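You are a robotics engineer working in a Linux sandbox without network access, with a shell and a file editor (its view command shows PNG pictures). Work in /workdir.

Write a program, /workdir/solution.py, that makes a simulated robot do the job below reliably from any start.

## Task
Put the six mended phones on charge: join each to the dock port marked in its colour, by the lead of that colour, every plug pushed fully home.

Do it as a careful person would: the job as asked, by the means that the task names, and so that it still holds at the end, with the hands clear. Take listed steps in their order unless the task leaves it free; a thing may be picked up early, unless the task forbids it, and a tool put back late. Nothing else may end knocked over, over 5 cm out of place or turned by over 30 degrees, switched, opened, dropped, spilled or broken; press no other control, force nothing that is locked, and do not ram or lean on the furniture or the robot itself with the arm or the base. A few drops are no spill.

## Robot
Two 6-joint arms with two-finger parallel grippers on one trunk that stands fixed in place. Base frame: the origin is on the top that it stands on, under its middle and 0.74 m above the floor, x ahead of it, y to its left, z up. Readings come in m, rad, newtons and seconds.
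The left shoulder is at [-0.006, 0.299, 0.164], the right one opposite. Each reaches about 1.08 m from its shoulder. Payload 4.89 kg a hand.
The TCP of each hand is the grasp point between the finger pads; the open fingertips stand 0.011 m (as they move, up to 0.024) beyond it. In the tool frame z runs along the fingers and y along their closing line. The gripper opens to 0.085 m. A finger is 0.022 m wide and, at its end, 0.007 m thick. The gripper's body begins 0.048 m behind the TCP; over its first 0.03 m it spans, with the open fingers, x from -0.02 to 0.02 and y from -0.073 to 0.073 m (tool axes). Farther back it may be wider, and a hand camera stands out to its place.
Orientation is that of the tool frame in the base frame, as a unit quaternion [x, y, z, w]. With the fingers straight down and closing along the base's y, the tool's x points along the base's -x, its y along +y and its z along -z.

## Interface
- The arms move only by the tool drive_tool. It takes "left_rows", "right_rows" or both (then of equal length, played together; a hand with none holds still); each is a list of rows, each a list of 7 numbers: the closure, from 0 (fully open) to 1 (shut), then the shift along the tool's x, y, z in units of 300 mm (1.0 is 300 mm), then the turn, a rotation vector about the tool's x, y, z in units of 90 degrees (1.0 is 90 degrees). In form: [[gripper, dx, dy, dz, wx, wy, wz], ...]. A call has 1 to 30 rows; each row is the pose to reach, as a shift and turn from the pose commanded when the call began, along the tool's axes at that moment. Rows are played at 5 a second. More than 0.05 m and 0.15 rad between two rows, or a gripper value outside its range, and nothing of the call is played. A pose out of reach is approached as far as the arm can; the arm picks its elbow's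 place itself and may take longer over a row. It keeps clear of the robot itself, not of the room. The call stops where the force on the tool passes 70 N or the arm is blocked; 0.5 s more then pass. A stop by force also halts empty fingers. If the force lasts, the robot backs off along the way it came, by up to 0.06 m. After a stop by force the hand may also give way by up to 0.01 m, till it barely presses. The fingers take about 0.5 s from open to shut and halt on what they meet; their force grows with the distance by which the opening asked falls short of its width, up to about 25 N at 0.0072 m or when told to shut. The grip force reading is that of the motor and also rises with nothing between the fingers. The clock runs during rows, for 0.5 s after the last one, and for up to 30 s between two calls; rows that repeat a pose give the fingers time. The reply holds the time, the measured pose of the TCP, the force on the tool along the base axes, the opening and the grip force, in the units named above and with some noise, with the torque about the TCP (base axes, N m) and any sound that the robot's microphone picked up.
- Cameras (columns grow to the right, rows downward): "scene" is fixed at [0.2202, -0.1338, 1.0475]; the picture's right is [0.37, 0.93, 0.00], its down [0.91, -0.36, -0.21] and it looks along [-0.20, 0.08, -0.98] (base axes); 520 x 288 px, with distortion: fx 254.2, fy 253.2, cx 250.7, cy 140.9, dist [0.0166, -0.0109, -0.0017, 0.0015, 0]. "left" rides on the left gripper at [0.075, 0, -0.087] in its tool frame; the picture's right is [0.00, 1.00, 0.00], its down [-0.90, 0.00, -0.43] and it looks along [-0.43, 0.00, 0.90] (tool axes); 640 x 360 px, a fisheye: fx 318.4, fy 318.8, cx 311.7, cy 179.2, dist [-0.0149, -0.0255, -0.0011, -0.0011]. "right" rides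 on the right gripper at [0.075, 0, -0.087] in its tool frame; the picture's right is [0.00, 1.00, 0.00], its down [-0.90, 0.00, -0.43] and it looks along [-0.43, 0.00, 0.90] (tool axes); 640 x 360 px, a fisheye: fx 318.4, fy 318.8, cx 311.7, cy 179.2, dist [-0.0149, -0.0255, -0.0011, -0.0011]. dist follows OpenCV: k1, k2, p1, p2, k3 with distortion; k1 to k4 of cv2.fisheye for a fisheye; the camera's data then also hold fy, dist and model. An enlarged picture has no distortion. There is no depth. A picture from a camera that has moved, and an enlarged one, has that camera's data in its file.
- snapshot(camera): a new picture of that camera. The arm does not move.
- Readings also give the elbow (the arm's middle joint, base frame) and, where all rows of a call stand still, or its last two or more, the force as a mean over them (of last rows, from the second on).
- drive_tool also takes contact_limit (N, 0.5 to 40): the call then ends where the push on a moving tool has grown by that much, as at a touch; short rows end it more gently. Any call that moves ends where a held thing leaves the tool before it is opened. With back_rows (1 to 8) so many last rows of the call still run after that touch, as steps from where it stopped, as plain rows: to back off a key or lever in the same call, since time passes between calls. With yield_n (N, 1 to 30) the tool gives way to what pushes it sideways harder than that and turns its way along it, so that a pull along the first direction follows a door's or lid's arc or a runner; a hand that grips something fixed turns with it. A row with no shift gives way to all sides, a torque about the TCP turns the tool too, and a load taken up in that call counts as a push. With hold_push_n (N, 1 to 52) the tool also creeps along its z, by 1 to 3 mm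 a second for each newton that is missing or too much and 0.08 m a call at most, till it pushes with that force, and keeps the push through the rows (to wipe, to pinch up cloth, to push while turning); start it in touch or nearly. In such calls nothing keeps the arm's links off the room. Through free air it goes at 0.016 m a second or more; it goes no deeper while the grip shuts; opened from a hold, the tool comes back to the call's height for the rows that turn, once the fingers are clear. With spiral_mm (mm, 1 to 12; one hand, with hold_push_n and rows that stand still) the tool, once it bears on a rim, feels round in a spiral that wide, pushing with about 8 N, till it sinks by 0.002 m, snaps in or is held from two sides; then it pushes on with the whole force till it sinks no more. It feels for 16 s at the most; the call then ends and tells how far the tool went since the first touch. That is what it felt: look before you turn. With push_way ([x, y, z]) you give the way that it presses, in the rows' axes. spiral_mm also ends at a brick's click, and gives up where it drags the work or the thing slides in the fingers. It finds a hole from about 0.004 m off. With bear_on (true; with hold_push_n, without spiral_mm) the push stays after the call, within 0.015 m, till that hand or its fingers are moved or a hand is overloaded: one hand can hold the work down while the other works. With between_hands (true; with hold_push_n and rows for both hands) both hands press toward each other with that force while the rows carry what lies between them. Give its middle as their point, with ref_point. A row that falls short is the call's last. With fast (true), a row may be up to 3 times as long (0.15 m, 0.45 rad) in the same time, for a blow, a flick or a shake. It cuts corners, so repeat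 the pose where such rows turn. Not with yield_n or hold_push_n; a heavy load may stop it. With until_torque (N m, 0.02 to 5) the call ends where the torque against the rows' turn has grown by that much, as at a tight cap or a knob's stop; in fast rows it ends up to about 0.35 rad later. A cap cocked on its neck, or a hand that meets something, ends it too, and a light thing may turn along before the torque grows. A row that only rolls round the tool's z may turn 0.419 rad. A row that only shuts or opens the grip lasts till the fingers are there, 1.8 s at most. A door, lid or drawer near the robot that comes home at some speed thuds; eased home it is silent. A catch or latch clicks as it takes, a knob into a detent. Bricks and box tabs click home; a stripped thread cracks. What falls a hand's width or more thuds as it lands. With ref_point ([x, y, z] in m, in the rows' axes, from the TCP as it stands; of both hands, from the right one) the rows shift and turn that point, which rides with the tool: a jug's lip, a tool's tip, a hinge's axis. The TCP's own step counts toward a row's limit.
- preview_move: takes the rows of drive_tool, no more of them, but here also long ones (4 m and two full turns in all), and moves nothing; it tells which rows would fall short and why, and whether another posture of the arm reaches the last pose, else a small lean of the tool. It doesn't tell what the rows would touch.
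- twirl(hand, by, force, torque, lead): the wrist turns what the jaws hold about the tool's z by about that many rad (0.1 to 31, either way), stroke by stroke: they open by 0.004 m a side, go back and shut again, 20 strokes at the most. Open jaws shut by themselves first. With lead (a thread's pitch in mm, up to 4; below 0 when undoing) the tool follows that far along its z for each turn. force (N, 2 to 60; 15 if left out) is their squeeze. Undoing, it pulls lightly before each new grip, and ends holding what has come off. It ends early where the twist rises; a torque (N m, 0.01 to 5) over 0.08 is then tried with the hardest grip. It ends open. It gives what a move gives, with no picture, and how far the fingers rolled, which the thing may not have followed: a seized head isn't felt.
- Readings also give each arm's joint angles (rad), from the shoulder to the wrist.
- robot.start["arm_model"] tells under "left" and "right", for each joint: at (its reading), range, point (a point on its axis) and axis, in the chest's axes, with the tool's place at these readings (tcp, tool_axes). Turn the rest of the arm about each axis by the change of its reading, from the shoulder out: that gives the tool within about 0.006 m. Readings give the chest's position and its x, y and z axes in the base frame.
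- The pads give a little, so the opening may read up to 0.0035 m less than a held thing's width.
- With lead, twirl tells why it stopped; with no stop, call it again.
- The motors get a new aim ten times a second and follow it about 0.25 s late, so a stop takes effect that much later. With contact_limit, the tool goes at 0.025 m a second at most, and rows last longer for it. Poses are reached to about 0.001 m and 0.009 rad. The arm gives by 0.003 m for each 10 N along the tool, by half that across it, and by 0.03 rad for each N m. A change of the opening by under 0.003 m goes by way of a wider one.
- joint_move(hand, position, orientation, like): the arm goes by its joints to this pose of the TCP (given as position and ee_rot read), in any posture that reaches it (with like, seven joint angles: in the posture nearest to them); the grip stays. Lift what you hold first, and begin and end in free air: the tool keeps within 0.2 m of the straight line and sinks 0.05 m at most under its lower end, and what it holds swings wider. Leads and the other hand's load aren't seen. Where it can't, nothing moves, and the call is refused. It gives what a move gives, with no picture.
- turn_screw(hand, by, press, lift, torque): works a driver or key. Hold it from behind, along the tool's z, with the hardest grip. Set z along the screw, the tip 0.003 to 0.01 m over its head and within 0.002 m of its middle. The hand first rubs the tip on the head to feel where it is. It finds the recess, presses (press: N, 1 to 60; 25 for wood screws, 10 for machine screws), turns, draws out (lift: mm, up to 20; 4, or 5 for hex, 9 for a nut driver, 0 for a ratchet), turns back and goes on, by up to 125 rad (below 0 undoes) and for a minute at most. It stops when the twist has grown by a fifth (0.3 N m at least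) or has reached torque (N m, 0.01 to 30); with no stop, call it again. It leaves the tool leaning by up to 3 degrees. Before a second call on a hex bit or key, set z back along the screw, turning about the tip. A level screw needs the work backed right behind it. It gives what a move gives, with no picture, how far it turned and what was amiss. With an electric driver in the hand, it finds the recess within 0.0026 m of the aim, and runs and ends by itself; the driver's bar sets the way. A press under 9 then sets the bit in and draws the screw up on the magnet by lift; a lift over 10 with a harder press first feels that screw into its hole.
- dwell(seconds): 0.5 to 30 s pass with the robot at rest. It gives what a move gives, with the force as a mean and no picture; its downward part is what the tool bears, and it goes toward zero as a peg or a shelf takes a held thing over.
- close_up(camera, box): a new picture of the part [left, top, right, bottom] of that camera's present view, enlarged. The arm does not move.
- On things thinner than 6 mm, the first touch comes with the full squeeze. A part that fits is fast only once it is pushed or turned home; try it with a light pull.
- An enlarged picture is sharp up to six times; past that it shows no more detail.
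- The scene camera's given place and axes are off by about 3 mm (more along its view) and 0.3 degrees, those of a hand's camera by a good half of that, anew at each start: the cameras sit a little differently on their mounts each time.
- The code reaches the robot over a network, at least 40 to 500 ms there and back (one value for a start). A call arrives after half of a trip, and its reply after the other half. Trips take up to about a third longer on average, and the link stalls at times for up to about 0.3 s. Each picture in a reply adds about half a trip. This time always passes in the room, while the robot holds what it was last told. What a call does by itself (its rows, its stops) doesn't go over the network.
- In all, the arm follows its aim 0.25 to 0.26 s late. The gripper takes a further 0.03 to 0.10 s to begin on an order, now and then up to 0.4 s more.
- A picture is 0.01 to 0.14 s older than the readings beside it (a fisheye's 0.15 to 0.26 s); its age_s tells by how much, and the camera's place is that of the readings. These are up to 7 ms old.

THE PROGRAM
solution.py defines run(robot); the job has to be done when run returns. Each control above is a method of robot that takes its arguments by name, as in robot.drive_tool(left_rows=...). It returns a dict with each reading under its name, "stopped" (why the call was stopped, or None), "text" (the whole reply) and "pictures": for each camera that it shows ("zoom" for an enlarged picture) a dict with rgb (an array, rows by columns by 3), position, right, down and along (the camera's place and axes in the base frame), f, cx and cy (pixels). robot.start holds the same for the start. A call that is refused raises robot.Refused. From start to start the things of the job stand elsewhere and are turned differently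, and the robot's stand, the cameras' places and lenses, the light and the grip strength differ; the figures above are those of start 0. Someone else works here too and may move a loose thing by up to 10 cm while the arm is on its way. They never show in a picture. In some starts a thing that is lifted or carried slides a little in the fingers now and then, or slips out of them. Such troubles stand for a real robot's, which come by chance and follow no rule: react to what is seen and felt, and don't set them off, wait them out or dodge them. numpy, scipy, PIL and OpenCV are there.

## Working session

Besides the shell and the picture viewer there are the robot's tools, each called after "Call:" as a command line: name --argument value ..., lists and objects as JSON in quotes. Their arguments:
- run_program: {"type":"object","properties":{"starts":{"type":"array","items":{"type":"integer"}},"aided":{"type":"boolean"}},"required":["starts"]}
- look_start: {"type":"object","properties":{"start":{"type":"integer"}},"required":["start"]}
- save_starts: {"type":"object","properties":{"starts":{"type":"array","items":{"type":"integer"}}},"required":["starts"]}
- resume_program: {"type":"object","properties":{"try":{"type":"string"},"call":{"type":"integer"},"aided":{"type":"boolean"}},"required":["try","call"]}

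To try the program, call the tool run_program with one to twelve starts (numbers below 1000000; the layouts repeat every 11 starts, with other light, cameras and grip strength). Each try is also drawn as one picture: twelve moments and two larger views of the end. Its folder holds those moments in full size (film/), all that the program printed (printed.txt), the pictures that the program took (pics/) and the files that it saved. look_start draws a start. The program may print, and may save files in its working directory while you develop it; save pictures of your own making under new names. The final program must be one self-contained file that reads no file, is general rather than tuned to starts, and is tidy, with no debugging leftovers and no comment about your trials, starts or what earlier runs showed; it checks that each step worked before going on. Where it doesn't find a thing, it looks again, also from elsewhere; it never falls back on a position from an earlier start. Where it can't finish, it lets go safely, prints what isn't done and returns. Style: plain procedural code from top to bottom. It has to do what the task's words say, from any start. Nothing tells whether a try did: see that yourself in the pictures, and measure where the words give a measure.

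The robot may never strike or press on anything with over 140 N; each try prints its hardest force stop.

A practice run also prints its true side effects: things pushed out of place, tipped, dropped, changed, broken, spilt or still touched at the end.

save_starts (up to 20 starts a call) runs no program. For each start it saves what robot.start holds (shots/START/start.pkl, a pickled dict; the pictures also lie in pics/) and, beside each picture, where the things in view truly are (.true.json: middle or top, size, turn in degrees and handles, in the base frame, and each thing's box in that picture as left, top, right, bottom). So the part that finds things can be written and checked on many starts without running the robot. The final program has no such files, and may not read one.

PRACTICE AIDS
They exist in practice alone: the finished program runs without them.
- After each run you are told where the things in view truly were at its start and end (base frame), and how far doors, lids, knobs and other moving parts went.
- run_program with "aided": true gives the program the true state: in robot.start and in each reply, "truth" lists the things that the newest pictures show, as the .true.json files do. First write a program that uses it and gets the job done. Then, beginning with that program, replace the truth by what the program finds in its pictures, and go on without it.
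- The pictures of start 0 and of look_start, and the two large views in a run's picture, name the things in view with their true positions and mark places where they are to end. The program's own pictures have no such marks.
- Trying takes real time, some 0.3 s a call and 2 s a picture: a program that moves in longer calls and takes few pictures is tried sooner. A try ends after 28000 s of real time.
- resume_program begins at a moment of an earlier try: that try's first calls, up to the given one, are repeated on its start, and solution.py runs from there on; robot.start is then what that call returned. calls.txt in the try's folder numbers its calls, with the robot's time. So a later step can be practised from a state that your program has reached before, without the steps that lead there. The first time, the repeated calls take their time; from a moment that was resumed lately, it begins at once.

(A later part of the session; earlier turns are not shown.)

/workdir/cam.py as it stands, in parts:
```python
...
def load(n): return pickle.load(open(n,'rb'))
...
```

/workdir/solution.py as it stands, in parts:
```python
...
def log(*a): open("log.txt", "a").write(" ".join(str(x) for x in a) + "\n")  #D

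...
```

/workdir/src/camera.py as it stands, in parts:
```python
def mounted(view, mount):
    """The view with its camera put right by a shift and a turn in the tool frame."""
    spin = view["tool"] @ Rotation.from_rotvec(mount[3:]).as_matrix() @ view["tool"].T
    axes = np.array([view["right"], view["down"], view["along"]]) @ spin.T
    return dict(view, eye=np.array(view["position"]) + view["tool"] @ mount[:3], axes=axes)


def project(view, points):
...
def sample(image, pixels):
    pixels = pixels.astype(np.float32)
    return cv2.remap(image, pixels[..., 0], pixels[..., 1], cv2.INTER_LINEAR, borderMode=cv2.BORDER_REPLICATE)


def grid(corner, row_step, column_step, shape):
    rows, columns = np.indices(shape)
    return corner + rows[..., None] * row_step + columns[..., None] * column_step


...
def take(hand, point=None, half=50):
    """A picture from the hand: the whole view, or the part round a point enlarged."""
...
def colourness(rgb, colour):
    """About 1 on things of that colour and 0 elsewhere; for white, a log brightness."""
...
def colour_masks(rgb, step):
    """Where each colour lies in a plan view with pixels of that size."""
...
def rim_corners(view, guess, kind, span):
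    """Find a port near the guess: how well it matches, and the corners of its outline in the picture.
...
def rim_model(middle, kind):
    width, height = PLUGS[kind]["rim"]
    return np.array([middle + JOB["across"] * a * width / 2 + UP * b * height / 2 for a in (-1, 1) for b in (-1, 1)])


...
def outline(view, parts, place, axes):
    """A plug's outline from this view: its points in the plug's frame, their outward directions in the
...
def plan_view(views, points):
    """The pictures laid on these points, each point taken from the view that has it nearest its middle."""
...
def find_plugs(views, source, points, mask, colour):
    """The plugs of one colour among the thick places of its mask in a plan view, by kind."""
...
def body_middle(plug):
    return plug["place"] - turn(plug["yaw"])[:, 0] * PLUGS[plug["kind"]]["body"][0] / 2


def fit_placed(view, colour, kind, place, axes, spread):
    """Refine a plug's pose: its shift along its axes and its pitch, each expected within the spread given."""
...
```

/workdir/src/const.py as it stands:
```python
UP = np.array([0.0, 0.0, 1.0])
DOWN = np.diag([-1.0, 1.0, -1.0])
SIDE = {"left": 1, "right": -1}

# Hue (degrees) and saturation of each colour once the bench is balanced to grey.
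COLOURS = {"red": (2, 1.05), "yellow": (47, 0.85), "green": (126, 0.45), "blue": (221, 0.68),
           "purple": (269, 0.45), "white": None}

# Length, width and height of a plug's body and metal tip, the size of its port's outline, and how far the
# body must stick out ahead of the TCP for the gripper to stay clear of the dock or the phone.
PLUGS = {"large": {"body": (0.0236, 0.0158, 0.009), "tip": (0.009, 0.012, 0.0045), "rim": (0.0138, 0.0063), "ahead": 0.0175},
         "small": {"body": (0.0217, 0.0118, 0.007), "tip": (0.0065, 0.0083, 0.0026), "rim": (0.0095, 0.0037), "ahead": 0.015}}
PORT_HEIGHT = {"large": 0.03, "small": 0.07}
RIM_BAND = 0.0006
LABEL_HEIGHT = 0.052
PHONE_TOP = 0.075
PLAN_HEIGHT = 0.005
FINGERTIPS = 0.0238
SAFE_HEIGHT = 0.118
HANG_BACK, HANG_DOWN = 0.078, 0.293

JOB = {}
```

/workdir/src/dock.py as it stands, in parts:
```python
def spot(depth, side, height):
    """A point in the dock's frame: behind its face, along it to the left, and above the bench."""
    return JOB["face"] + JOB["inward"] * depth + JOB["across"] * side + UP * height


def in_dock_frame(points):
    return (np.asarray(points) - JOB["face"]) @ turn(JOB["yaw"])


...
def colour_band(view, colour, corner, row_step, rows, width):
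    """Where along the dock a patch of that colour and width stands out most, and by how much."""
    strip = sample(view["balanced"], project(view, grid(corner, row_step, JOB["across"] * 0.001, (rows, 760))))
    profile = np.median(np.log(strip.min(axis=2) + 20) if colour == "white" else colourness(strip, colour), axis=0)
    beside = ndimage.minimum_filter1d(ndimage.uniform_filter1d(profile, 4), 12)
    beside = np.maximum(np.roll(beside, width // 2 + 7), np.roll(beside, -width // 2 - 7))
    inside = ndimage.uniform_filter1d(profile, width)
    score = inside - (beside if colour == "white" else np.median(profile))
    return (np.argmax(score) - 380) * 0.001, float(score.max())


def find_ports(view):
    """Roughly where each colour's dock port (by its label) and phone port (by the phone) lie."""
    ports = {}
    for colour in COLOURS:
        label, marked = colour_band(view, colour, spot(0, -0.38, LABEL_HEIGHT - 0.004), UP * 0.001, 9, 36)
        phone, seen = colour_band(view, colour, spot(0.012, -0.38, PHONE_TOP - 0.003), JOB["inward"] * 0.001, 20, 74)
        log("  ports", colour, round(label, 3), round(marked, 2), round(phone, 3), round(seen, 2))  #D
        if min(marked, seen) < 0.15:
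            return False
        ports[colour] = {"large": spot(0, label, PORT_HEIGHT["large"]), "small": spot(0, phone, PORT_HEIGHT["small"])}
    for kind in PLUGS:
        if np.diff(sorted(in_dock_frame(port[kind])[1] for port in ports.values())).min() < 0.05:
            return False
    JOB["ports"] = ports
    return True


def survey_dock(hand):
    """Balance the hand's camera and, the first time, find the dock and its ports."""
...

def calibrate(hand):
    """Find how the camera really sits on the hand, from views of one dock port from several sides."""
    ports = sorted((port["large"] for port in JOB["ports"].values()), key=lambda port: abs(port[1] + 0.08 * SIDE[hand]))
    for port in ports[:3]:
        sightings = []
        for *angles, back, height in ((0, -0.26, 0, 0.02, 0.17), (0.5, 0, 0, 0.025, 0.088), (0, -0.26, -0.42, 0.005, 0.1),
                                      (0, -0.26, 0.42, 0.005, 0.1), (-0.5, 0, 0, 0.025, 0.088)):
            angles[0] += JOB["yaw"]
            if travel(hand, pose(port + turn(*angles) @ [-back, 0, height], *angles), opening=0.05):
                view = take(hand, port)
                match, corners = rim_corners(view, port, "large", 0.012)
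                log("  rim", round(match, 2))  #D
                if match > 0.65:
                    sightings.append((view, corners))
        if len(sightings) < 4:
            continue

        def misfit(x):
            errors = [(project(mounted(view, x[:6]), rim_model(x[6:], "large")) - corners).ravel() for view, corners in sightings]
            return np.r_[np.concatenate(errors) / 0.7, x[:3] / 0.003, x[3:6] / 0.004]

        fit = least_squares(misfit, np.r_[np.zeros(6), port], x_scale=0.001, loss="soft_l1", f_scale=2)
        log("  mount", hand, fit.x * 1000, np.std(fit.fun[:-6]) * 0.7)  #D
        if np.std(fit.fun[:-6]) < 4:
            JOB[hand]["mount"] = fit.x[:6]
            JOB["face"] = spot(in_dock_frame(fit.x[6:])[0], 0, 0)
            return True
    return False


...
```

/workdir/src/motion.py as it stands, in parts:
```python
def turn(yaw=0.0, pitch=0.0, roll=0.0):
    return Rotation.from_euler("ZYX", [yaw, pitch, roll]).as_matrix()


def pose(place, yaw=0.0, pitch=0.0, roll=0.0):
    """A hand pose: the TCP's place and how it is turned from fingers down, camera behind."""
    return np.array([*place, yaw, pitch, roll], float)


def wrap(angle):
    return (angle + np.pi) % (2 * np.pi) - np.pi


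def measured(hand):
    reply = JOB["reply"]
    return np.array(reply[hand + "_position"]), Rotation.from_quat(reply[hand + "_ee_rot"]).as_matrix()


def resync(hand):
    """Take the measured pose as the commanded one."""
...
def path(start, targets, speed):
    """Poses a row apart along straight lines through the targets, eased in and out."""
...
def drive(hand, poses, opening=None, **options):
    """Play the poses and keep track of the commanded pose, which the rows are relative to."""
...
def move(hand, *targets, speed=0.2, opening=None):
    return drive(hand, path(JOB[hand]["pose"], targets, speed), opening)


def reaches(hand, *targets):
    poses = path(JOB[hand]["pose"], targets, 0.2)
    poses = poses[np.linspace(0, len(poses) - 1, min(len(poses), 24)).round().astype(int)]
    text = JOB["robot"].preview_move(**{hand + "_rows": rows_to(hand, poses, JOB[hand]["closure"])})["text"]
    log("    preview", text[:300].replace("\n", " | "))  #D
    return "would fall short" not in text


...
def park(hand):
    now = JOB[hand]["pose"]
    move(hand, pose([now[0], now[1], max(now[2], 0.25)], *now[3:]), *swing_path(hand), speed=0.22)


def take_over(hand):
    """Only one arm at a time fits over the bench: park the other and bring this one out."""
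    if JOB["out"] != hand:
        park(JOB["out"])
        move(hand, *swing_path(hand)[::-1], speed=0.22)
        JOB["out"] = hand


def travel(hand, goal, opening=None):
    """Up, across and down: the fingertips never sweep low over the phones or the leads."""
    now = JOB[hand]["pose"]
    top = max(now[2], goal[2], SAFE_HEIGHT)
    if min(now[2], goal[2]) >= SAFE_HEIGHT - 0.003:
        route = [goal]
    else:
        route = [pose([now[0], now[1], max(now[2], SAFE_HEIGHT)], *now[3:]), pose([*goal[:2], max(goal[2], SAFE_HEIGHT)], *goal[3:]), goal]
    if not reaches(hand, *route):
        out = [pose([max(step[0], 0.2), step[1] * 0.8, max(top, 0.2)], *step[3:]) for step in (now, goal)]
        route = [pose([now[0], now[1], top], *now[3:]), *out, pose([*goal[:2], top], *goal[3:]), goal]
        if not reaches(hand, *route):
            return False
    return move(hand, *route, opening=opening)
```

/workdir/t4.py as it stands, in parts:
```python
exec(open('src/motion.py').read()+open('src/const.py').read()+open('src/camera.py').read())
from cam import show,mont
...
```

View /workdir/v/a.png

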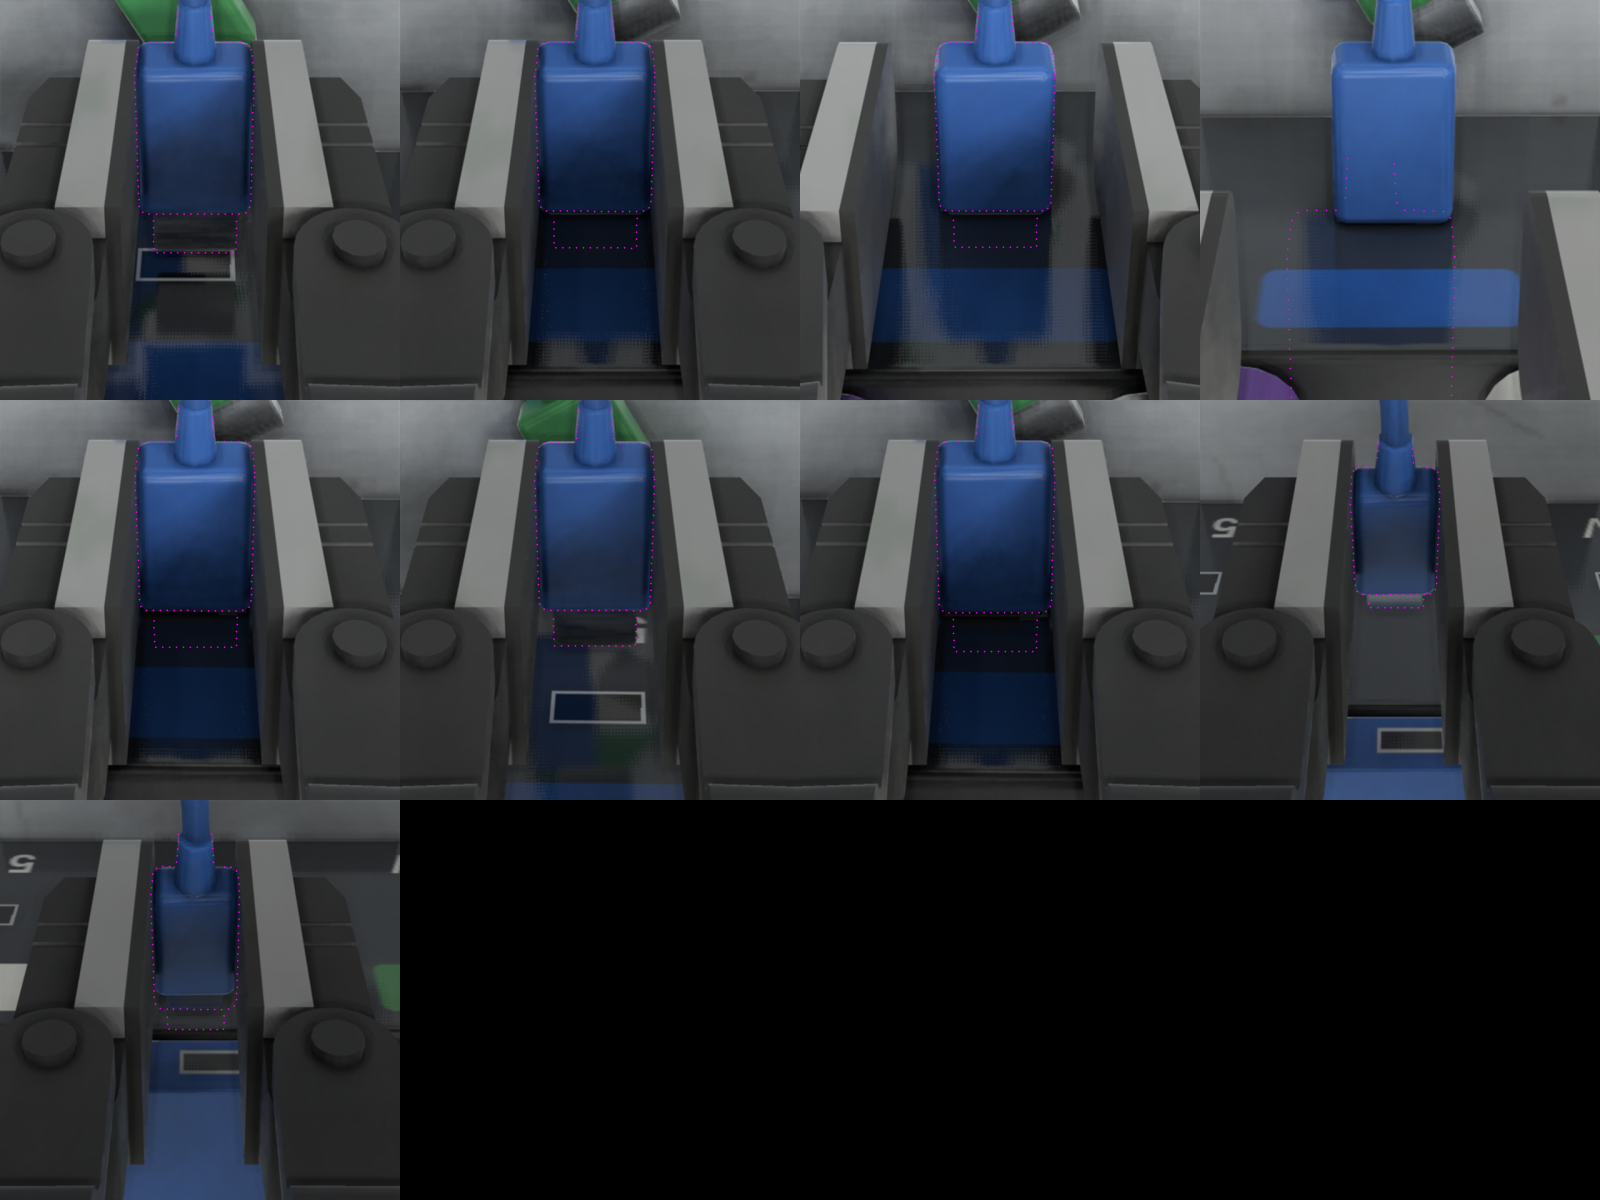

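```bash
cd /workdir; python - <<'E'
s=open('src/dock.py').read()
a=s.index("def calibrate")
s=s[:a]+'''def sight_port(hand, port, kind, count, span):
    """Up to that many pictures of a port from different sides, each with the corners of its outline."""
    sightings = []
    for yaw, pitch, roll, back, height in ((0, -0.26, -0.42, 0.005, 0.1), (0, -0.26, 0.42, 0.005, 0.1), (0, -0.26, 0, 0.02, 0.17),
                                           (0.5, 0, 0, 0.025, 0.088), (-0.5, 0, 0, 0.025, 0.088)):
        angles = (JOB["yaw"] + yaw, pitch, roll)
        if len(sightings) < count and travel(hand, pose(port + turn(*angles) @ [-back, 0, height], *angles), opening=0.05, detour=not sightings):
            view = take(hand, port, 50 if span < 0.015 else 80)
            match, corners = rim_corners(view, port, kind, span)
            log("  rim", round(match, 2))  #D
            if match > 0.65:
                sightings.append((view, corners))
    return sightings


def calibrate(hand):
    """Find how the camera really sits on the hand, from views of one dock port from several sides."""
    ports = sorted((port["large"] for port in JOB["ports"].values()), key=lambda port: abs(port[1] + 0.03 * SIDE[hand]))
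    for port in ports[:3]:
        sightings = sight_port(hand, port, "large", 5, 0.012)
        if len(sightings) < 4:
            continue

        def misfit(x):
            errors = [(project(mounted(view, x[:6]), rim_model(x[6:], "large")) - corners).ravel() for view, corners in sightings]
            return np.r_[np.concatenate(errors) / 0.7, x[:3] / 0.003, x[3:6] / 0.004]

        fit = least_squares(misfit, np.r_[np.zeros(6), port], x_scale=0.001, loss="soft_l1", f_scale=2)
        log("  mount", hand, fit.x * 1000, np.std(fit.fun[:-6]) * 0.7)  #D
        if np.std(fit.fun[:-6]) < 4:
            JOB[hand]["mount"] = fit.x[:6]
            JOB["face"] = spot(in_dock_frame(fit.x[6:])[0], 0, 0)
            return True
    return False


def locate_port(hand, colour, kind):
    """Measure a port from two sides, and check the colour of its label or phone."""
    guess = JOB["ports"][colour][kind]
    for count, span in ((2, 0.008), (3, 0.02)):
        sightings = sight_port(hand, guess, kind, count, span)
        if len(sightings) < 2:
            continue

        def misfit(x):
            errors = [(project(view, x[:3] + (rim_model(x[:3], kind) - x[:3]) * (1 + x[3])) - corners).ravel() for view, corners in sightings]
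            return np.r_[np.concatenate(errors) / 0.7, x[3] / 0.01]

        fit = least_squares(misfit, np.r_[guess, 0], x_scale=0.001, loss="soft_l1", f_scale=2)
        port, view = fit.x[:3], sightings[0][0]
        mark = port + (UP * (LABEL_HEIGHT - PORT_HEIGHT["large"]) if kind == "large" else JOB["inward"] * 0.01 + UP * 0.005)
        patch = grid(mark - JOB["across"] * 0.012 - UP * 0.002, UP * 0.001, JOB["across"] * 0.001, (5, 25))
        patch = sample(view["balanced"], project(view, patch))
        tints = {name: np.percentile(colourness(patch, name), 65) for name in COLOURS if name != "white"}
        tints["white"] = 0.15
        log("  port", colour, kind, fit.x * 1000, round(float(np.std(fit.fun)) * 0.7, 2), max(tints, key=tints.get), np.round(list(tints.values()), 2))  #D
        if np.std(fit.fun) < 5 and abs(port[2] - PORT_HEIGHT[kind]) < 0.006 and max(tints, key=tints.get) == colour:
            JOB["ports"][colour][kind] = port
            return True
    return False
'''
s=s.replace('''spot(0, -0.38, LABEL_HEIGHT - 0.004), UP * 0.001, 9, 36)''','''spot(0, -0.38, LABEL_HEIGHT - 0.009), UP * 0.001, 15, 36)''')
s=s.replace('''np.median(np.log(strip.min(axis=2) + 20) if colour == "white" else colourness(strip, colour), axis=0)''','''np.percentile(np.log(strip.min(axis=2) + 20) if colour == "white" else colourness(strip, colour), 65, axis=0)''')
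s=s.replace('''    JOB["ports"] = ports
''','''    sides = [in_dock_frame(port["small"])[1] for port in ports.values()]
    JOB["ports"], JOB["ends"] = ports, {"left": max(sides) + 0.07, "right": min(sides) - 0.1}
''')
open('src/dock.py','w').write(s)
s=open('src/motion.py').read()
s=s.replace("def travel(hand, goal, opening=None):","def travel(hand, goal, opening=None, detour=True):")
s=s.replace("        if not reaches(hand, *route):\n            return False","        if not detour or not reaches(hand, *route):\n            return False")
open('src/motion.py','w').write(s)
s=open('src/const.py').read()
s=s.replace('SIDE = {"left": 1, "right": -1}\n','SIDE = {"left": 1, "right": -1}\nOTHER = {"left": "right", "right": "left", "large": "small", "small": "large"}\n')
open('src/const.py','w').write(s)
E
cat > src/skills.py <<'E'


def scan(views, low, high, step):
    """A plan of a part of the bench: its points, the view that shows each, and where each colour lies."""
    shape = np.round((np.array(high) - low) / step).astype(int)
    points = grid(np.array([*low, PLAN_HEIGHT]), np.array([step, 0, 0]), np.array([0, step, 0]), shape)
    rgb, source = plan_view(views, points)
    rays = np.array([view["eye"] for view in views])[source] - points
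    for height in (0, 0.035, PHONE_TOP):
        depth, side, _ = np.moveaxis(in_dock_frame(points + rays * height / rays[..., 2:]), -1, 0)
        source[(depth > -0.002) & (side > JOB["ends"]["right"]) & (side < JOB["ends"]["left"])] = -1
    if np.any(source >= 0):
        rgb[source < 0] = np.median(rgb[source >= 0], axis=0)
    return points, source, colour_masks(rgb, step)


def survey_leads(hand, wide):
    """Look straight down on the bench and note each lead's plugs and the places that it covers."""
    aims = [(0.1, -0.23), (0.1, 0), (0.1, 0.23)] + [(0.28, 0.42), (0.28, -0.42)] * wide
    views = []
    for x, y in sorted(aims, key=lambda aim: aim[1] * np.sign(-JOB[hand]["pose"][1] - 1e-6)):
        if travel(hand, pose(within_reach(hand, [x + 0.1, y * 0.85, 0.3], 0.29, 0.68), 0, 0.26), opening=0.085):
            views.append(take(hand, np.array([x, y, 0]), 110))
    if not views:
        return
    low, high = ((-0.035, -0.53), (0.45, 0.53)) if wide else ((-0.035, -0.37), (JOB["face"][0], 0.37))
    points, source, masks = scan(views, low, high, 0.001)
    for colour in COLOURS:
        if all((colour, kind) in JOB["home"] for kind in PLUGS):
            continue
        plugs = find_plugs(views, source, points, masks[colour], colour)
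        JOB["plugs"][colour] = plugs if wide or colour not in JOB["slots"].values() else JOB["plugs"][colour]
        parts = ndimage.label(ndimage.binary_dilation(masks[colour], iterations=4))[0]
        own = [parts[np.linalg.norm(points - body_middle(plug), axis=-1) < 0.005] for plug in plugs.values()]
        JOB["covers"][colour] = in_dock_frame(points[masks[colour] & np.isin(parts, np.concatenate([[], *own]))])
        for plug in plugs.values():
            plug["clutter"] = finger_room(plug, clutter_round(plug, points, masks))[0]
        log("  lead", colour, [(k, np.round(body_middle(p)[:2] * 1000).tolist(), round(np.degrees(p["yaw"])), round(p["roll"]), round(p["score"], 2), round(p["clutter"], 2)) for k, p in plugs.items()], np.percentile(JOB["covers"][colour][:, 1], [1, 99]) if len(JOB["covers"][colour]) else "")  #D


def within_reach(hand, place, near, far):
    """The place moved straight toward or away from the arm's foot till it lies between these distances."""
    arm = np.array(place[:2]) - JOB[hand]["foot"]
    distance = np.linalg.norm(arm)
    return np.array([*(JOB[hand]["foot"] + arm / distance * np.clip(distance, near, far)), place[2]])


def grip_width(plug):
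    return PLUGS[plug["kind"]]["body"][2 if plug["roll"] else 1]


def grip_point(plug):
    return plug["place"] - turn(plug["yaw"])[:, 0] * PLUGS[plug["kind"]]["ahead"]


def clutter_round(plug, points, masks):
    """The spots of leads near a plug, itself left out, in its own axes from where it is gripped."""
    step = np.linalg.norm(points[1, 0] - points[0, 0])
    spots = (points[np.any(list(masks.values()), axis=0)] - grip_point(plug)) @ turn(plug["yaw"])
    own = (np.abs(spots[:, 1]) < grip_width(plug) / 2 + 0.002) & (spots[:, 0] > -0.02)
    return spots[~own & (np.linalg.norm(spots, axis=1) < 0.04)], step ** 2


def finger_room(plug, clutter, twist=0.0):
    """The opening and the sideways shift that keep the fingers off other things, and what is still in the way (cm2)."""
    spots, area = clutter
    spots = spots @ turn(twist)
    width = grip_width(plug) + 0.024 * abs(np.sin(twist))
    choices = []
    for gaps in [(a, b) for a in (0.005, 0.003, 0.0018) for b in (0.005, 0.003, 0.0018)]:
        under = (np.abs(spots[:, 0]) < 0.0125) & (spots[:, 1] < width / 2 + gaps[0] + 0.0085) & (spots[:, 1] > -width / 2 - gaps[1] - 0.0085)
        choices.append((under.sum() * area * 1e4, width + sum(gaps), (gaps[0] - gaps[1]) / 2))
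    return min(choices, key=lambda choice: choice[0] - 12 * choice[1])


def grasps(plug, clutter):
    """Ways to grip a lying plug that keep the gripper off the dock, the plainest first: pose and opening."""
    to_dock = wrap(plug["yaw"] - JOB["yaw"])
    for pitch, roll in ((0, 0), (0, 0.2), (0, -0.2), (0.3, 0), (0, 0.35), (0, -0.35), (0.3, 0.3), (0.3, -0.3), (-0.3, 0), (0.7, 0)):
        for twist in -np.sign(np.sin(2 * to_dock)) * np.array([0, 0.15, 0.3, 0.45]):
            _, opening, shift = finger_room(plug, clutter, twist)
            opening += 0.009 * abs(np.sin(roll))
            axes = turn(plug["yaw"] + twist, pitch, roll)
            tips = grip_point(plug) + axes[:, 1] * shift
            tips[2] = 0.0007 + 0.011 * abs(np.sin(pitch)) + (opening / 2 + 0.004) * abs(np.sin(roll))
            corners = np.array([[a * length, b * width, height] for a in (-1, 1) for b in (-1, 1) for length, width, height in
                                ((0.011, opening / 2 + 0.008, 0), (0.0165, 0.02, 0.075), (0.0135, opening / 2 + 0.034, 0.075))])
            depth, side, _ = in_dock_frame(tips + corners @ axes.T).T
            if not np.any((depth > -0.003) & (side > JOB["ends"]["right"]) & (side < JOB["ends"]["left"])):
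                yield pose(tips + axes[:, 2] * FINGERTIPS, plug["yaw"] + twist, pitch, roll), opening
                break


def raised(goal, height=SAFE_HEIGHT):
    return pose([*goal[:2], height], *goal[3:])


def approach(hand, plug, clutter):
    """Go above the first grip that the arm can reach all the way down, and return it."""
    now = JOB[hand]["pose"]
    for goal, opening in grasps(plug, clutter):
        goal[3] = wrap(goal[3] + 1.2 * SIDE[hand]) - 1.2 * SIDE[hand]
        if reaches(hand, raised(now, max(now[2], SAFE_HEIGHT)), raised(goal), goal):
            return (goal, opening) if travel(hand, raised(goal), opening) else None
    return None


def look_at_plug(hand, colour, kind, guess, span):
    """Find the plug again close up: its pose and what lies round it."""
    view = take(hand, guess, int(span * 1500))
    points, source, masks = scan([view], guess[:2] - span, guess[:2] + span, 0.0005)
    plug = find_plugs([view], source, points, masks[colour], colour).get(kind)
    return plug and (plug, clutter_round(plug, points, masks))


def holding(hand):
    return abs(JOB["reply"][hand + "_width"] - JOB["held"]["width"]) < 0.0025


def let_go(hand, back=0.0):
    """Open a little, draw back and rise."""
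    arm = JOB[hand]
    drive(hand, [arm["pose"]] * 2, JOB["reply"][hand + "_width"] + 0.01)
    resync(hand)
    clear = arm["pose"] - pose(JOB["inward"] * back)
    move(hand, clear, raised(clear, max(clear[2], SAFE_HEIGHT + 0.01)), speed=0.08)
    JOB["held"] = None


def lower(hand, goal):
    """Go straight down to the pose, ever more gently; how far above it the hand was stopped."""
    near = raised(goal, goal[2] + 0.013)
    if drive(hand, path(JOB[hand]["pose"], [near], 0.025), contact_limit=5):
        drive(hand, path(JOB[hand]["pose"], [goal], 0.008), contact_limit=3)
    return measured(hand)[0][2] - goal[2]


def pick(hand, colour, kind):
    """Grip a plug that lies on the bench."""
    plug, clutter = JOB["plugs"][colour][kind], (np.zeros((0, 3)), 0)
    grip = approach(hand, plug, clutter)
    for _ in range(3):
        if not grip:
            log("  no reach")  #D
            return False
        seen_from = JOB[hand]["pose"]
        seen = look_at_plug(hand, colour, kind, body_middle(plug), 0.04) or look_at_plug(hand, colour, kind, body_middle(plug), 0.1)
        if not seen:
            del JOB["plugs"][colour][kind]
            return False
        plug, clutter = seen
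        log("  look", colour, kind, np.round(body_middle(plug) * 1000, 1), round(np.degrees(plug["yaw"]), 1), plug["roll"], round(plug["score"], 2), finger_room(plug, clutter), truth_of(colour, kind))  #D
        JOB["plugs"][colour][kind] = plug
        grip = approach(hand, plug, clutter)
        if grip and np.linalg.norm(grip[0][:2] - seen_from[:2]) < 0.02 and abs(grip[0][3] - seen_from[3]) < 0.5:
            break
    if not grip:
        return False
    goal, opening = grip
    short = lower(hand, goal)
    log("  short", round(short * 1000, 1))  #D
    if short < 0.004:
        place = measured(hand)[0]
        drive(hand, [JOB[hand]["pose"]] * 3, 0)
        offset = turn(*goal[3:]).T @ (grip_point(plug) - place) * [1, 0, 1] + turn(0, -goal[4])[:, 0] * PLUGS[kind]["ahead"]
        JOB["held"] = {"colour": colour, "kind": kind, "width": grip_width(plug), "roll": plug["roll"], "offset": offset, "pitch": -goal[4]}
        if holding(hand):
            move(hand, raised(goal, goal[2] + 0.02), speed=0.05)
            return holding(hand)
    let_go(hand)
    return False


def placing(tip, yaw, lean=0.7):
    """The hand's pose that puts the held plug's tip there, level as far as the hand may lean forward."""
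    held = JOB["held"]
    pitch = np.clip(-held["pitch"], -0.35, lean)
    offset = held["offset"] + turn(0, held["pitch"])[:, 0] * PLUGS[held["kind"]]["tip"][0]
    return pose(tip - turn(yaw, pitch) @ offset, yaw, pitch)


def put_down(hand, tip, yaw):
    """Lay the held plug on the bench with its tip at that place, and let go."""
    held = JOB["held"]
    size = PLUGS[held["kind"]]
    goal = placing(np.array([*tip[:2], size["body"][2] / 2 + 0.001]), yaw)
    goal[2] = max(goal[2], FINGERTIPS + 0.001)
    if move(hand, raised(goal, max(min(JOB[hand]["pose"][2], SAFE_HEIGHT), 0.05)), speed=0.08):
        lower(hand, goal)
    expect(held["colour"], held["kind"], tip, yaw)
    let_go(hand)


def expect(colour, kind, tip, yaw):
    place = np.array([*tip[:2], PLUGS[kind]["body"][2] / 2]) - turn(yaw)[:, 0] * PLUGS[kind]["tip"][0]
    JOB["plugs"][colour][kind] = {"kind": kind, "place": place, "yaw": yaw, "roll": 0.0}


def carry(hand, loose_tip, held_tip):
    """Lift the lead by the held plug till it hangs free, and lay it out as a loop that opens toward the dock:
    the loose plug's tip comes down on its place, and the held plug ends above its own."""
    now, held = JOB[hand]["pose"], JOB["held"]
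    level = (JOB["yaw"], np.clip(-held["pitch"], -0.35, 0.7), 0)
    over_dock = max(abs(now[1]), abs(loose_tip[1])) > 0.35
    top = HANG_DOWN + (0.11 if over_dock else 0.06)
    hover = loose_tip + JOB["inward"] * HANG_BACK
    route = [raised(now)]
    if abs(now[1]) > 0.35:
        route += [raised(now, top)]
    else:
        start = within_reach(hand, [max(now[0], 0.18), np.clip(now[1], -0.22, 0.22), 0], 0.28, 0.66)
        route += [pose([*start[:2], 0.2], *now[3:]), pose([*start[:2], top], *level)]
    if over_dock:
        route += [pose([0.3, 0.17 * SIDE[hand], top], *level)]
    route += [pose([*hover[:2], top], *level), pose([*hover[:2], HANG_DOWN + 0.035], *level)]
    if not move(hand, *route, speed=0.13) or not holding(hand):
        return False
    JOB["reply"] = JOB["robot"].dwell(seconds=1.5)
    end = placing(held_tip, JOB["yaw"])
    bend = within_reach(hand, (loose_tip + held_tip) / 2 - JOB["inward"] * 0.04, 0.275, 0.7)
    expect(held["colour"], OTHER[held["kind"]], loose_tip, JOB["yaw"])
    route = [pose([*hover[:2], HANG_DOWN - 0.005], *level), pose([*bend[:2], 0.15], *level), raised(end)]
    return move(hand, *route, speed=0.07) and holding(hand)


def check_grip(hand):
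    """See how the plug sits in the fingers now, and whether it can be pushed home like that."""
    held = JOB["held"]
    place, axes = measured(hand)
    axes = axes @ DOWN
    guess = place + axes @ held["offset"]
    view = take(hand, guess - axes[:, 0] * 0.01, 65)
    front, pitch, score = fit_placed(view, held["colour"], held["kind"], guess, axes @ turn(0, held["pitch"]), (0.002, 0.0007, 0.0015, 0.1))
    log("  grip", held["offset"] * 1000, "->", axes.T @ (front - place) * 1000, round(np.degrees(held["pitch"] + pitch), 1), round(score, 2), truth_of(held["colour"], held["kind"]))  #D
    if score < 0.35:
        return False
    held["offset"], held["pitch"] = axes.T @ (front - place), held["pitch"] + pitch
    return held["offset"][0] > PLUGS[held["kind"]]["ahead"] - 0.003 - 0.03 * max(held["pitch"], 0) and -0.12 < held["pitch"] < 0.35


def insert(hand):
    """Push the held plug into its port till it snaps home, and let go."""
    held, arm = JOB["held"], JOB[hand]
    port, length = JOB["ports"][held["colour"]][held["kind"]], PLUGS[held["kind"]]["tip"][0]

    def aim(depth):
        return placing(port + JOB["inward"] * depth + UP * lift, JOB["yaw"], 0.02)

    def sunk():
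        return (measured(hand)[0] - aim(0)[:3]) @ JOB["inward"]

    def snapped():
        return any("snap" in sound for sound in JOB["sounds"])

    for lift in (0, 0.0015, -0.0015):
        stand = aim(-0.012 - 0.8 * port[2])
        if not move(hand, raised(stand, max(stand[2], min(arm["pose"][2], SAFE_HEIGHT))), stand, speed=0.06):
            return False
        if not holding(hand) or not check_grip(hand) or not move(hand, aim(-0.005), speed=0.04):
            return False
        JOB["sounds"] = []
        drive(hand, path(arm["pose"], [aim(length + 0.002)], 0.008), contact_limit=4)
        push = {"hold_push_n": 16, "push_way": (arm["axes"].T @ JOB["inward"]).tolist()}
        log("  touch", round(sunk() * 1000, 1), (measured(hand)[0] - aim(0)[:3]) * 1000)  #D
        if sunk() > 0.0025:
            drive(hand, [arm["pose"]] * 6, **push)
        if not snapped():
            drive(hand, [arm["pose"]] * 3, spiral_mm=4, **push)
        log("  pushed", snapped(), round(sunk() * 1000, 1), (measured(hand)[0] - aim(0)[:3]) * 1000)  #D
        if snapped() and sunk() > length - 0.003:
            let_go(hand, 0.004)
            return True
        move(hand, arm["pose"] - pose(JOB["inward"] * (max(sunk(), 0) + 0.006)), speed=0.02)
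    return False
def truth_of(colour, kind):  #D
    t = JOB.get("truth") or []  #D
    return [(x["centre"], x["yaw"], x.get("tilt")) for x in (t["things"] if isinstance(t, dict) else t) if x["name"] == colour + " " + kind + " plug"]  #D
E
cat > src/plan.py <<'E'


def begin(robot):
    JOB.update(robot=robot, reply=robot.start, sounds=[], out="left", held=None, home=set(), laid=set(), slots={}, failures={},
               plugs={colour: {} for colour in COLOURS}, covers={colour: np.zeros((0, 3)) for colour in COLOURS})
    for hand in SIDE:
        JOB[hand] = {"pose": np.zeros(6), "closure": 0.0, "mount": np.zeros(6), "cast": np.ones(3),
                     "foot": np.array(robot.start["arm_model"][hand]["point"][0][:2])}
        resync(hand)
        place, axes = measured(hand)
        lens = robot.start["pictures"][hand]
        JOB[hand]["lens"] = dict(lens, eye=axes.T @ (lens["position"] - place), axes=np.array([lens["right"], lens["down"], lens["along"]]) @ axes)
    park("right")


def prepare(hand):
    """Bring the hand out and, the first time, balance and calibrate its camera."""
    take_over(hand)
    if not JOB[hand].get("ready"):
        view = survey_dock(hand)
        JOB[hand]["ready"] = bool(view) and calibrate(hand)
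        if JOB[hand]["ready"] and not JOB[OTHER[hand]].get("ready"):
            find_ports(mounted(view, JOB[hand]["mount"]))
    return JOB[hand]["ready"]


def strain(hand, place):
    """0 where the hand reaches the bench with ease, 1 where it must lean, and more beyond its reach."""
    own, other = (np.linalg.norm(place[:2] - JOB[arm]["foot"]) for arm in (hand, OTHER[hand]))
    if not 0.24 < own < 0.8:
        return 20
    return float(own < 0.268 or other < 0.165 or np.linalg.norm(place[:2]) < 0.095)


def rest(colour, kind):
    """Where a plug's tip is laid on the bench to wait in front of its port."""
    return spot(-0.04, in_dock_frame(JOB["ports"][colour][kind])[1], 0)


def lane(colour):
    return sorted(in_dock_frame(port)[1] for port in JOB["ports"][colour].values())


def blockers(waiting):
    """For each waiting lead, the others that lie where its loop will come down."""
    def in_lane(colour, other):
        depth, side, _ = JOB["covers"][other].T
        return np.sum((depth > -0.17) & (depth < 0) & (side > lane(colour)[0] - 0.012) & (side < lane(colour)[1] + 0.012)) > 30
    return {colour: {other for other in waiting if other != colour and in_lane(colour, other)} for colour in waiting}


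def freed(blocked, colour):
    """How many leads can be laid one after another once this one is out of the way."""
    gone = {colour}
    for _ in blocked:
        gone |= {other for other in blocked if blocked[other] <= gone}
    return len(gone)


def next_step():
    """The best thing to do next: the hand, the plug, and whether it goes to its port or its lead is set aside.

    Leads are laid out at the dock, and their large plugs put in, before any small plug, and only where no
    waiting lead would be buried. Narrow loops are finished before the wide ones that pass round them."""
    waiting = [colour for colour in COLOURS if colour not in JOB["laid"]]
    blocked = blockers(waiting)
    steps = []
    for colour, kind, plug in [(colour, kind, plug) for colour in COLOURS for kind, plug in JOB["plugs"][colour].items()]:
        for hand in SIDE:
            tried = JOB["failures"].get((hand, colour, kind), 0)
            cost = 2 * strain(hand, grip_point(plug)) + 2.5 * tried + 0.6 * (hand != JOB["out"])
            if (colour, kind) in JOB["home"] or tried > 3 or cost > 30:
                continue
            to_port = 30 * strain(hand, JOB["ports"][colour][kind] - JOB["inward"] * 0.045)
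            if colour not in waiting:
                steps.append((cost + to_port + 12 * (kind == "small") + 20 * np.ptp(lane(colour)), hand, colour, kind, "port"))
                continue
            cost += 1.5 * (kind == "small") + 4 * min(plug.get("clutter", 0), 0.6)
            steps.append((cost + to_port + (6 + len(blocked[colour]) if blocked[colour] else 0), hand, colour, kind, "port"))
            if hand not in JOB["slots"] and colour not in JOB["slots"].values() and freed(blocked, colour) > 1:
                steps.append((cost + 5.5 - 0.4 * freed(blocked, colour), hand, colour, kind, "aside"))
    log("blocked", blocked, [(round(float(s[0]), 1), *s[1:]) for s in sorted(steps)[:4]])  #D
    return min(steps)[1:] if steps and min(steps)[0] < 30 else None


def do_step(hand, colour, kind, goal):
    if not prepare(hand) or goal == "port" and not locate_port(hand, colour, kind) or not pick(hand, colour, kind):
        return False
    JOB["slots"] = {side: lead for side, lead in JOB["slots"].items() if lead != colour}
    if goal == "aside":
        side = JOB["ends"][hand] + 0.08 * SIDE[hand]
        tip = spot(0.145, side, 0)
        if not carry(hand, spot(0.1, side + 0.05 * SIDE[hand], 0), tip):
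            return False
        put_down(hand, tip, JOB["yaw"])
        JOB["slots"][hand] = colour
        return True
    if colour not in JOB["laid"]:
        if not carry(hand, rest(colour, OTHER[kind]), rest(colour, kind)):
            return False
        JOB["laid"].add(colour)
    if not insert(hand):
        return False
    JOB["home"].add((colour, kind))
    return True


def recover(hand):
    """After a step that failed: lay down what is still held in front of the dock, and rise."""
    if JOB["held"] and holding(hand):
        now = JOB[hand]["pose"]
        if now[2] > SAFE_HEIGHT:
            move(hand, pose(within_reach(hand, [0.17, np.clip(now[1], -0.2, 0.2), now[2]], 0.28, 0.66), *now[3:]), speed=0.1)
        side = in_dock_frame(JOB[hand]["pose"][:3])[1]
        put_down(hand, spot(-0.04, side, 0), JOB["yaw"])
    elif JOB["held"]:
        let_go(hand)


def work():
    wide, fresh = False, False
    for _ in range(60):
        if len(JOB["home"]) == 12:
            return
        if not fresh:
            survey_leads(JOB["out"], wide)
        lost = [colour for colour in COLOURS if not [kind for kind in JOB["plugs"][colour] if (colour, kind) not in JOB["home"]]
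                and any((colour, kind) not in JOB["home"] for kind in PLUGS)]
        step = next_step()
        log("STEP", step, "lost", lost, "t", JOB["reply"]["t"])  #D
        if not step:
            if wide:
                return
            wide, fresh = True, False
            continue
        done = do_step(*step)
        log("DONE" if done else "FAILED", step)  #D
        if not done:
            JOB["failures"][step[:3]] = JOB["failures"].get(step[:3], 0) + 1
            recover(step[0])
        if sum(JOB["failures"].values()) > 6: return  #D
        wide, fresh = False, done and len(JOB["laid"]) == len(COLOURS)


def run(robot):
    begin(robot)
    if prepare("left"):
        work()
    now = JOB[JOB["out"]]["pose"]
    move(JOB["out"], raised(now, max(now[2], 0.2)), pose([0.25, 0.1 * SIDE[JOB["out"]], 0.3]), opening=0.085)
    take(JOB["out"])  #D
    missing = [f"{colour} {kind} plug" for colour in COLOURS for kind in PLUGS if (colour, kind) not in JOB["home"]]
    print("Not plugged in: " + ", ".join(missing) if missing else "All six phones are on charge.")
E
cat > build.sh <<'E'
#!/bin/bash
cd /workdir; cat src/{head,const,motion,camera,dock,skills,plan}.py > solution.py
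if [ "$1" = final ]; then grep -v '#D$' solution.py > s.tmp; mv s.tmp solution.py; fi
python -m py_compile solution.py && (python -m pyflakes solution.py 2>/dev/null; wc -l solution.py)
E
chmod +x build.sh; ./build.sh; python - <<'E'
import pickle
s=pickle.load(open('/workdir/shots/0/start.pkl','rb')); print(s.keys()); print({k:(v if k!='rgb' else v.shape) for k,v in s['pictures']['left'].items()}); print(s['arm_model']['left']['point'][0])
E
```

```text
1007 solution.py
dict_keys(['stopped', 'text', 't', 'left_position', 'left_ee_rot', 'left_force', 'left_moment', 'left_width', 'left_grip_force', 'left_joint angles', 'left_elbow', 'right_position', 'right_ee_rot', 'right_force', 'right_moment', 'right_width', 'right_grip_force', 'right_joint angles', 'right_elbow', 'chest position', 'chest axes', 'pictures', 'arm_model'])
{'position': array([0.3015, 0.0936, 0.3663]), 'right': array([-2.5e-03,  1.0e+00,  7.0e-04]), 'down': array([0.9028, 0.002 , 0.43  ]), 'along': array([ 0.43  ,  0.0017, -0.9028]), 'f': 318.4, 'cx': 311.7, 'cy': 179.2, 'fy': 318.8, 'dist': array([-0.0149, -0.0255, -0.0011, -0.0011]), 'model': 'fisheye', 'age_s': 0.209, 'rgb': (360, 640, 3)}
[0.06, 0.42, 0.0]
```

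```bash
cd /workdir; python - <<'E'
s=open('src/motion.py').read()
s=s.replace('''    return drive(hand, path(JOB[hand]["pose"], targets, speed), opening)''','''    return drive(hand, [*path(JOB[hand]["pose"], targets, speed), targets[-1]], opening)''')
open('src/motion.py','w').write(s)
E
./build.sh; df -h /workdir | tail -1
```

```text
1007 solution.py
/dev/vda        252G  1.6G   80G   2% /
```

Call:
run_program --starts '[0,3]' --aided true

```text
start 0: the program ran to its end; ended at 741 s after 481 calls; force stops 0; side effects: none; picture: runs/016_start0/film.png
truly, at the start (base frame, m): red charging lead middle [0.084, 0.049, 0.002]; red small plug middle [0.171, 0.055, 0.004], turned -101.0 degrees; red large plug middle [0.162, 0.01, 0.005], turned -101.0 degrees; yellow charging lead middle [0.062, 0.281, 0.002]; yellow small plug middle [0.15, 0.274, 0.004], turned -109.0 degrees; yellow large plug middle [0.134, 0.231, 0.005], turned -109.0 degrees; green charging lead middle [0.1, -0.173, 0.002]; green small plug middle [0.166, -0.121, 0.004], turned -61.0 degrees; green large plug middle [0.189, -0.161, 0.005], turned -61.0 degrees; blue charging lead middle [0.067, 0.172, 0.002]; blue small plug middle [0.154, 0.18, 0.004], turned -99.0 degrees; blue large plug middle [0.146, 0.135, 0.005], turned -99.0 degrees; white charging lead middle [0.029, -0.268, 0.002]; white small plug middle [0.095, -0.211, 0.004], turned -65.0 degrees; white large plug middle [0.115, -0.253, 0.005], turned -65.0 degrees; purple charging lead middle [0.057, -0.07, 0.002]
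truly, at the end (base frame, m): red charging lead middle [0.132, 0.173, 0.032]; red small plug middle [0.208, 0.236, 0.07], turned -90.0 degrees; red large plug middle [0.208, 0.104, 0.031], turned -90.0 degrees; yellow charging lead middle [0.125, 0.207, 0.007]; yellow small plug middle [0.197, 0.183, 0.004], turned -128.0 degrees; yellow large plug middle [0.208, 0.191, 0.029], turned -86.0 degrees; green charging lead middle [0.129, 0.052, 0.033]; green small plug middle [0.208, 0.06, 0.07], turned -90.0 degrees; green large plug middle [0.208, 0.016, 0.031], turned -90.0 degrees; blue charging lead middle [0.135, -0.088, 0.025]; blue small plug middle [0.208, -0.028, 0.068], turned -90.0 degrees; blue large plug middle [0.208, -0.16, 0.031], turned -90.0 degrees; white charging lead middle [0.124, -0.071, 0.021]; white small plug middle [0.202, -0.075, 0.005], turned -106.0 degrees; white large plug middle [0.208, -0.072, 0.031], turned -90.0 degrees; purple charging lead middle [0.267, -0.377, 0.003]
Not plugged in: yellow small plug, purple large plug, purple small plug, white small plug

start 3: the program ran to its end; ended at 786 s after 464 calls; force stops 0; side effects: none; picture: runs/016_start3/film.png
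truly, at the start (base frame, m): red charging lead middle [0.071, 0.064, 0.002]; red small plug middle [0.158, 0.055, 0.004], turned -108.0 degrees; red large plug middle [0.144, 0.014, 0.005], turned -111.0 degrees; yellow charging lead middle [0.081, 0.241, 0.002]; yellow small plug middle [0.147, 0.298, 0.004], turned -65.0 degrees; yellow large plug middle [0.167, 0.257, 0.005], turned -65.0 degrees; green charging lead middle [0.041, -0.153, 0.002]; green small plug middle [0.127, -0.136, 0.004], turned -94.0 degrees; green large plug middle [0.124, -0.182, 0.005], turned -94.0 degrees; blue charging lead middle [0.079, 0.148, 0.002]; blue small plug middle [0.159, 0.195, 0.004], turned -70.0 degrees; blue large plug middle [0.161, 0.147, 0.005], turned -69.0 degrees; white charging lead middle [0.108, -0.268, 0.002]; white small plug middle [0.183, -0.223, 0.004], turned -74.0 degrees; white large plug middle [0.196, -0.267, 0.005], turned -74.0 degrees; purple charging lead middle [0.024, -0.067, 0.002]
truly, at the end (base frame, m): red charging lead middle [0.113, 0.15, 0.01]; red small plug middle [0.17, 0.237, 0.004], turned -59.0 degrees; red large plug middle [0.208, 0.104, 0.03], turned -90.0 degrees; yellow charging lead middle [0.126, 0.208, 0.008]; yellow small plug middle [0.196, 0.181, 0.004], turned -131.0 degrees; yellow large plug middle [0.208, 0.192, 0.031], turned -90.0 degrees; green charging lead middle [0.115, 0.033, 0.009]; green small plug middle [0.187, 0.075, 0.004], turned -84.0 degrees; green large plug middle [0.208, 0.016, 0.03], turned -90.0 degrees; blue charging lead middle [0.114, -0.126, 0.009]; blue small plug middle [0.172, -0.043, 0.004], turned -54.0 degrees; blue large plug middle [0.208, -0.16, 0.031], turned -90.0 degrees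; white charging lead middle [0.088, -0.062, 0.004]; white small plug middle [0.163, -0.099, 0.004], turned -130.0 degrees; white large plug middle [0.162, -0.072, 0.006], turned -81.0 degrees; purple charging lead middle [0.268, -0.374, 0.003]
Not plugged in: red small plug, yellow small plug, green small plug, blue small plug, purple large plug, purple small plug, white large plug, white small plug
```

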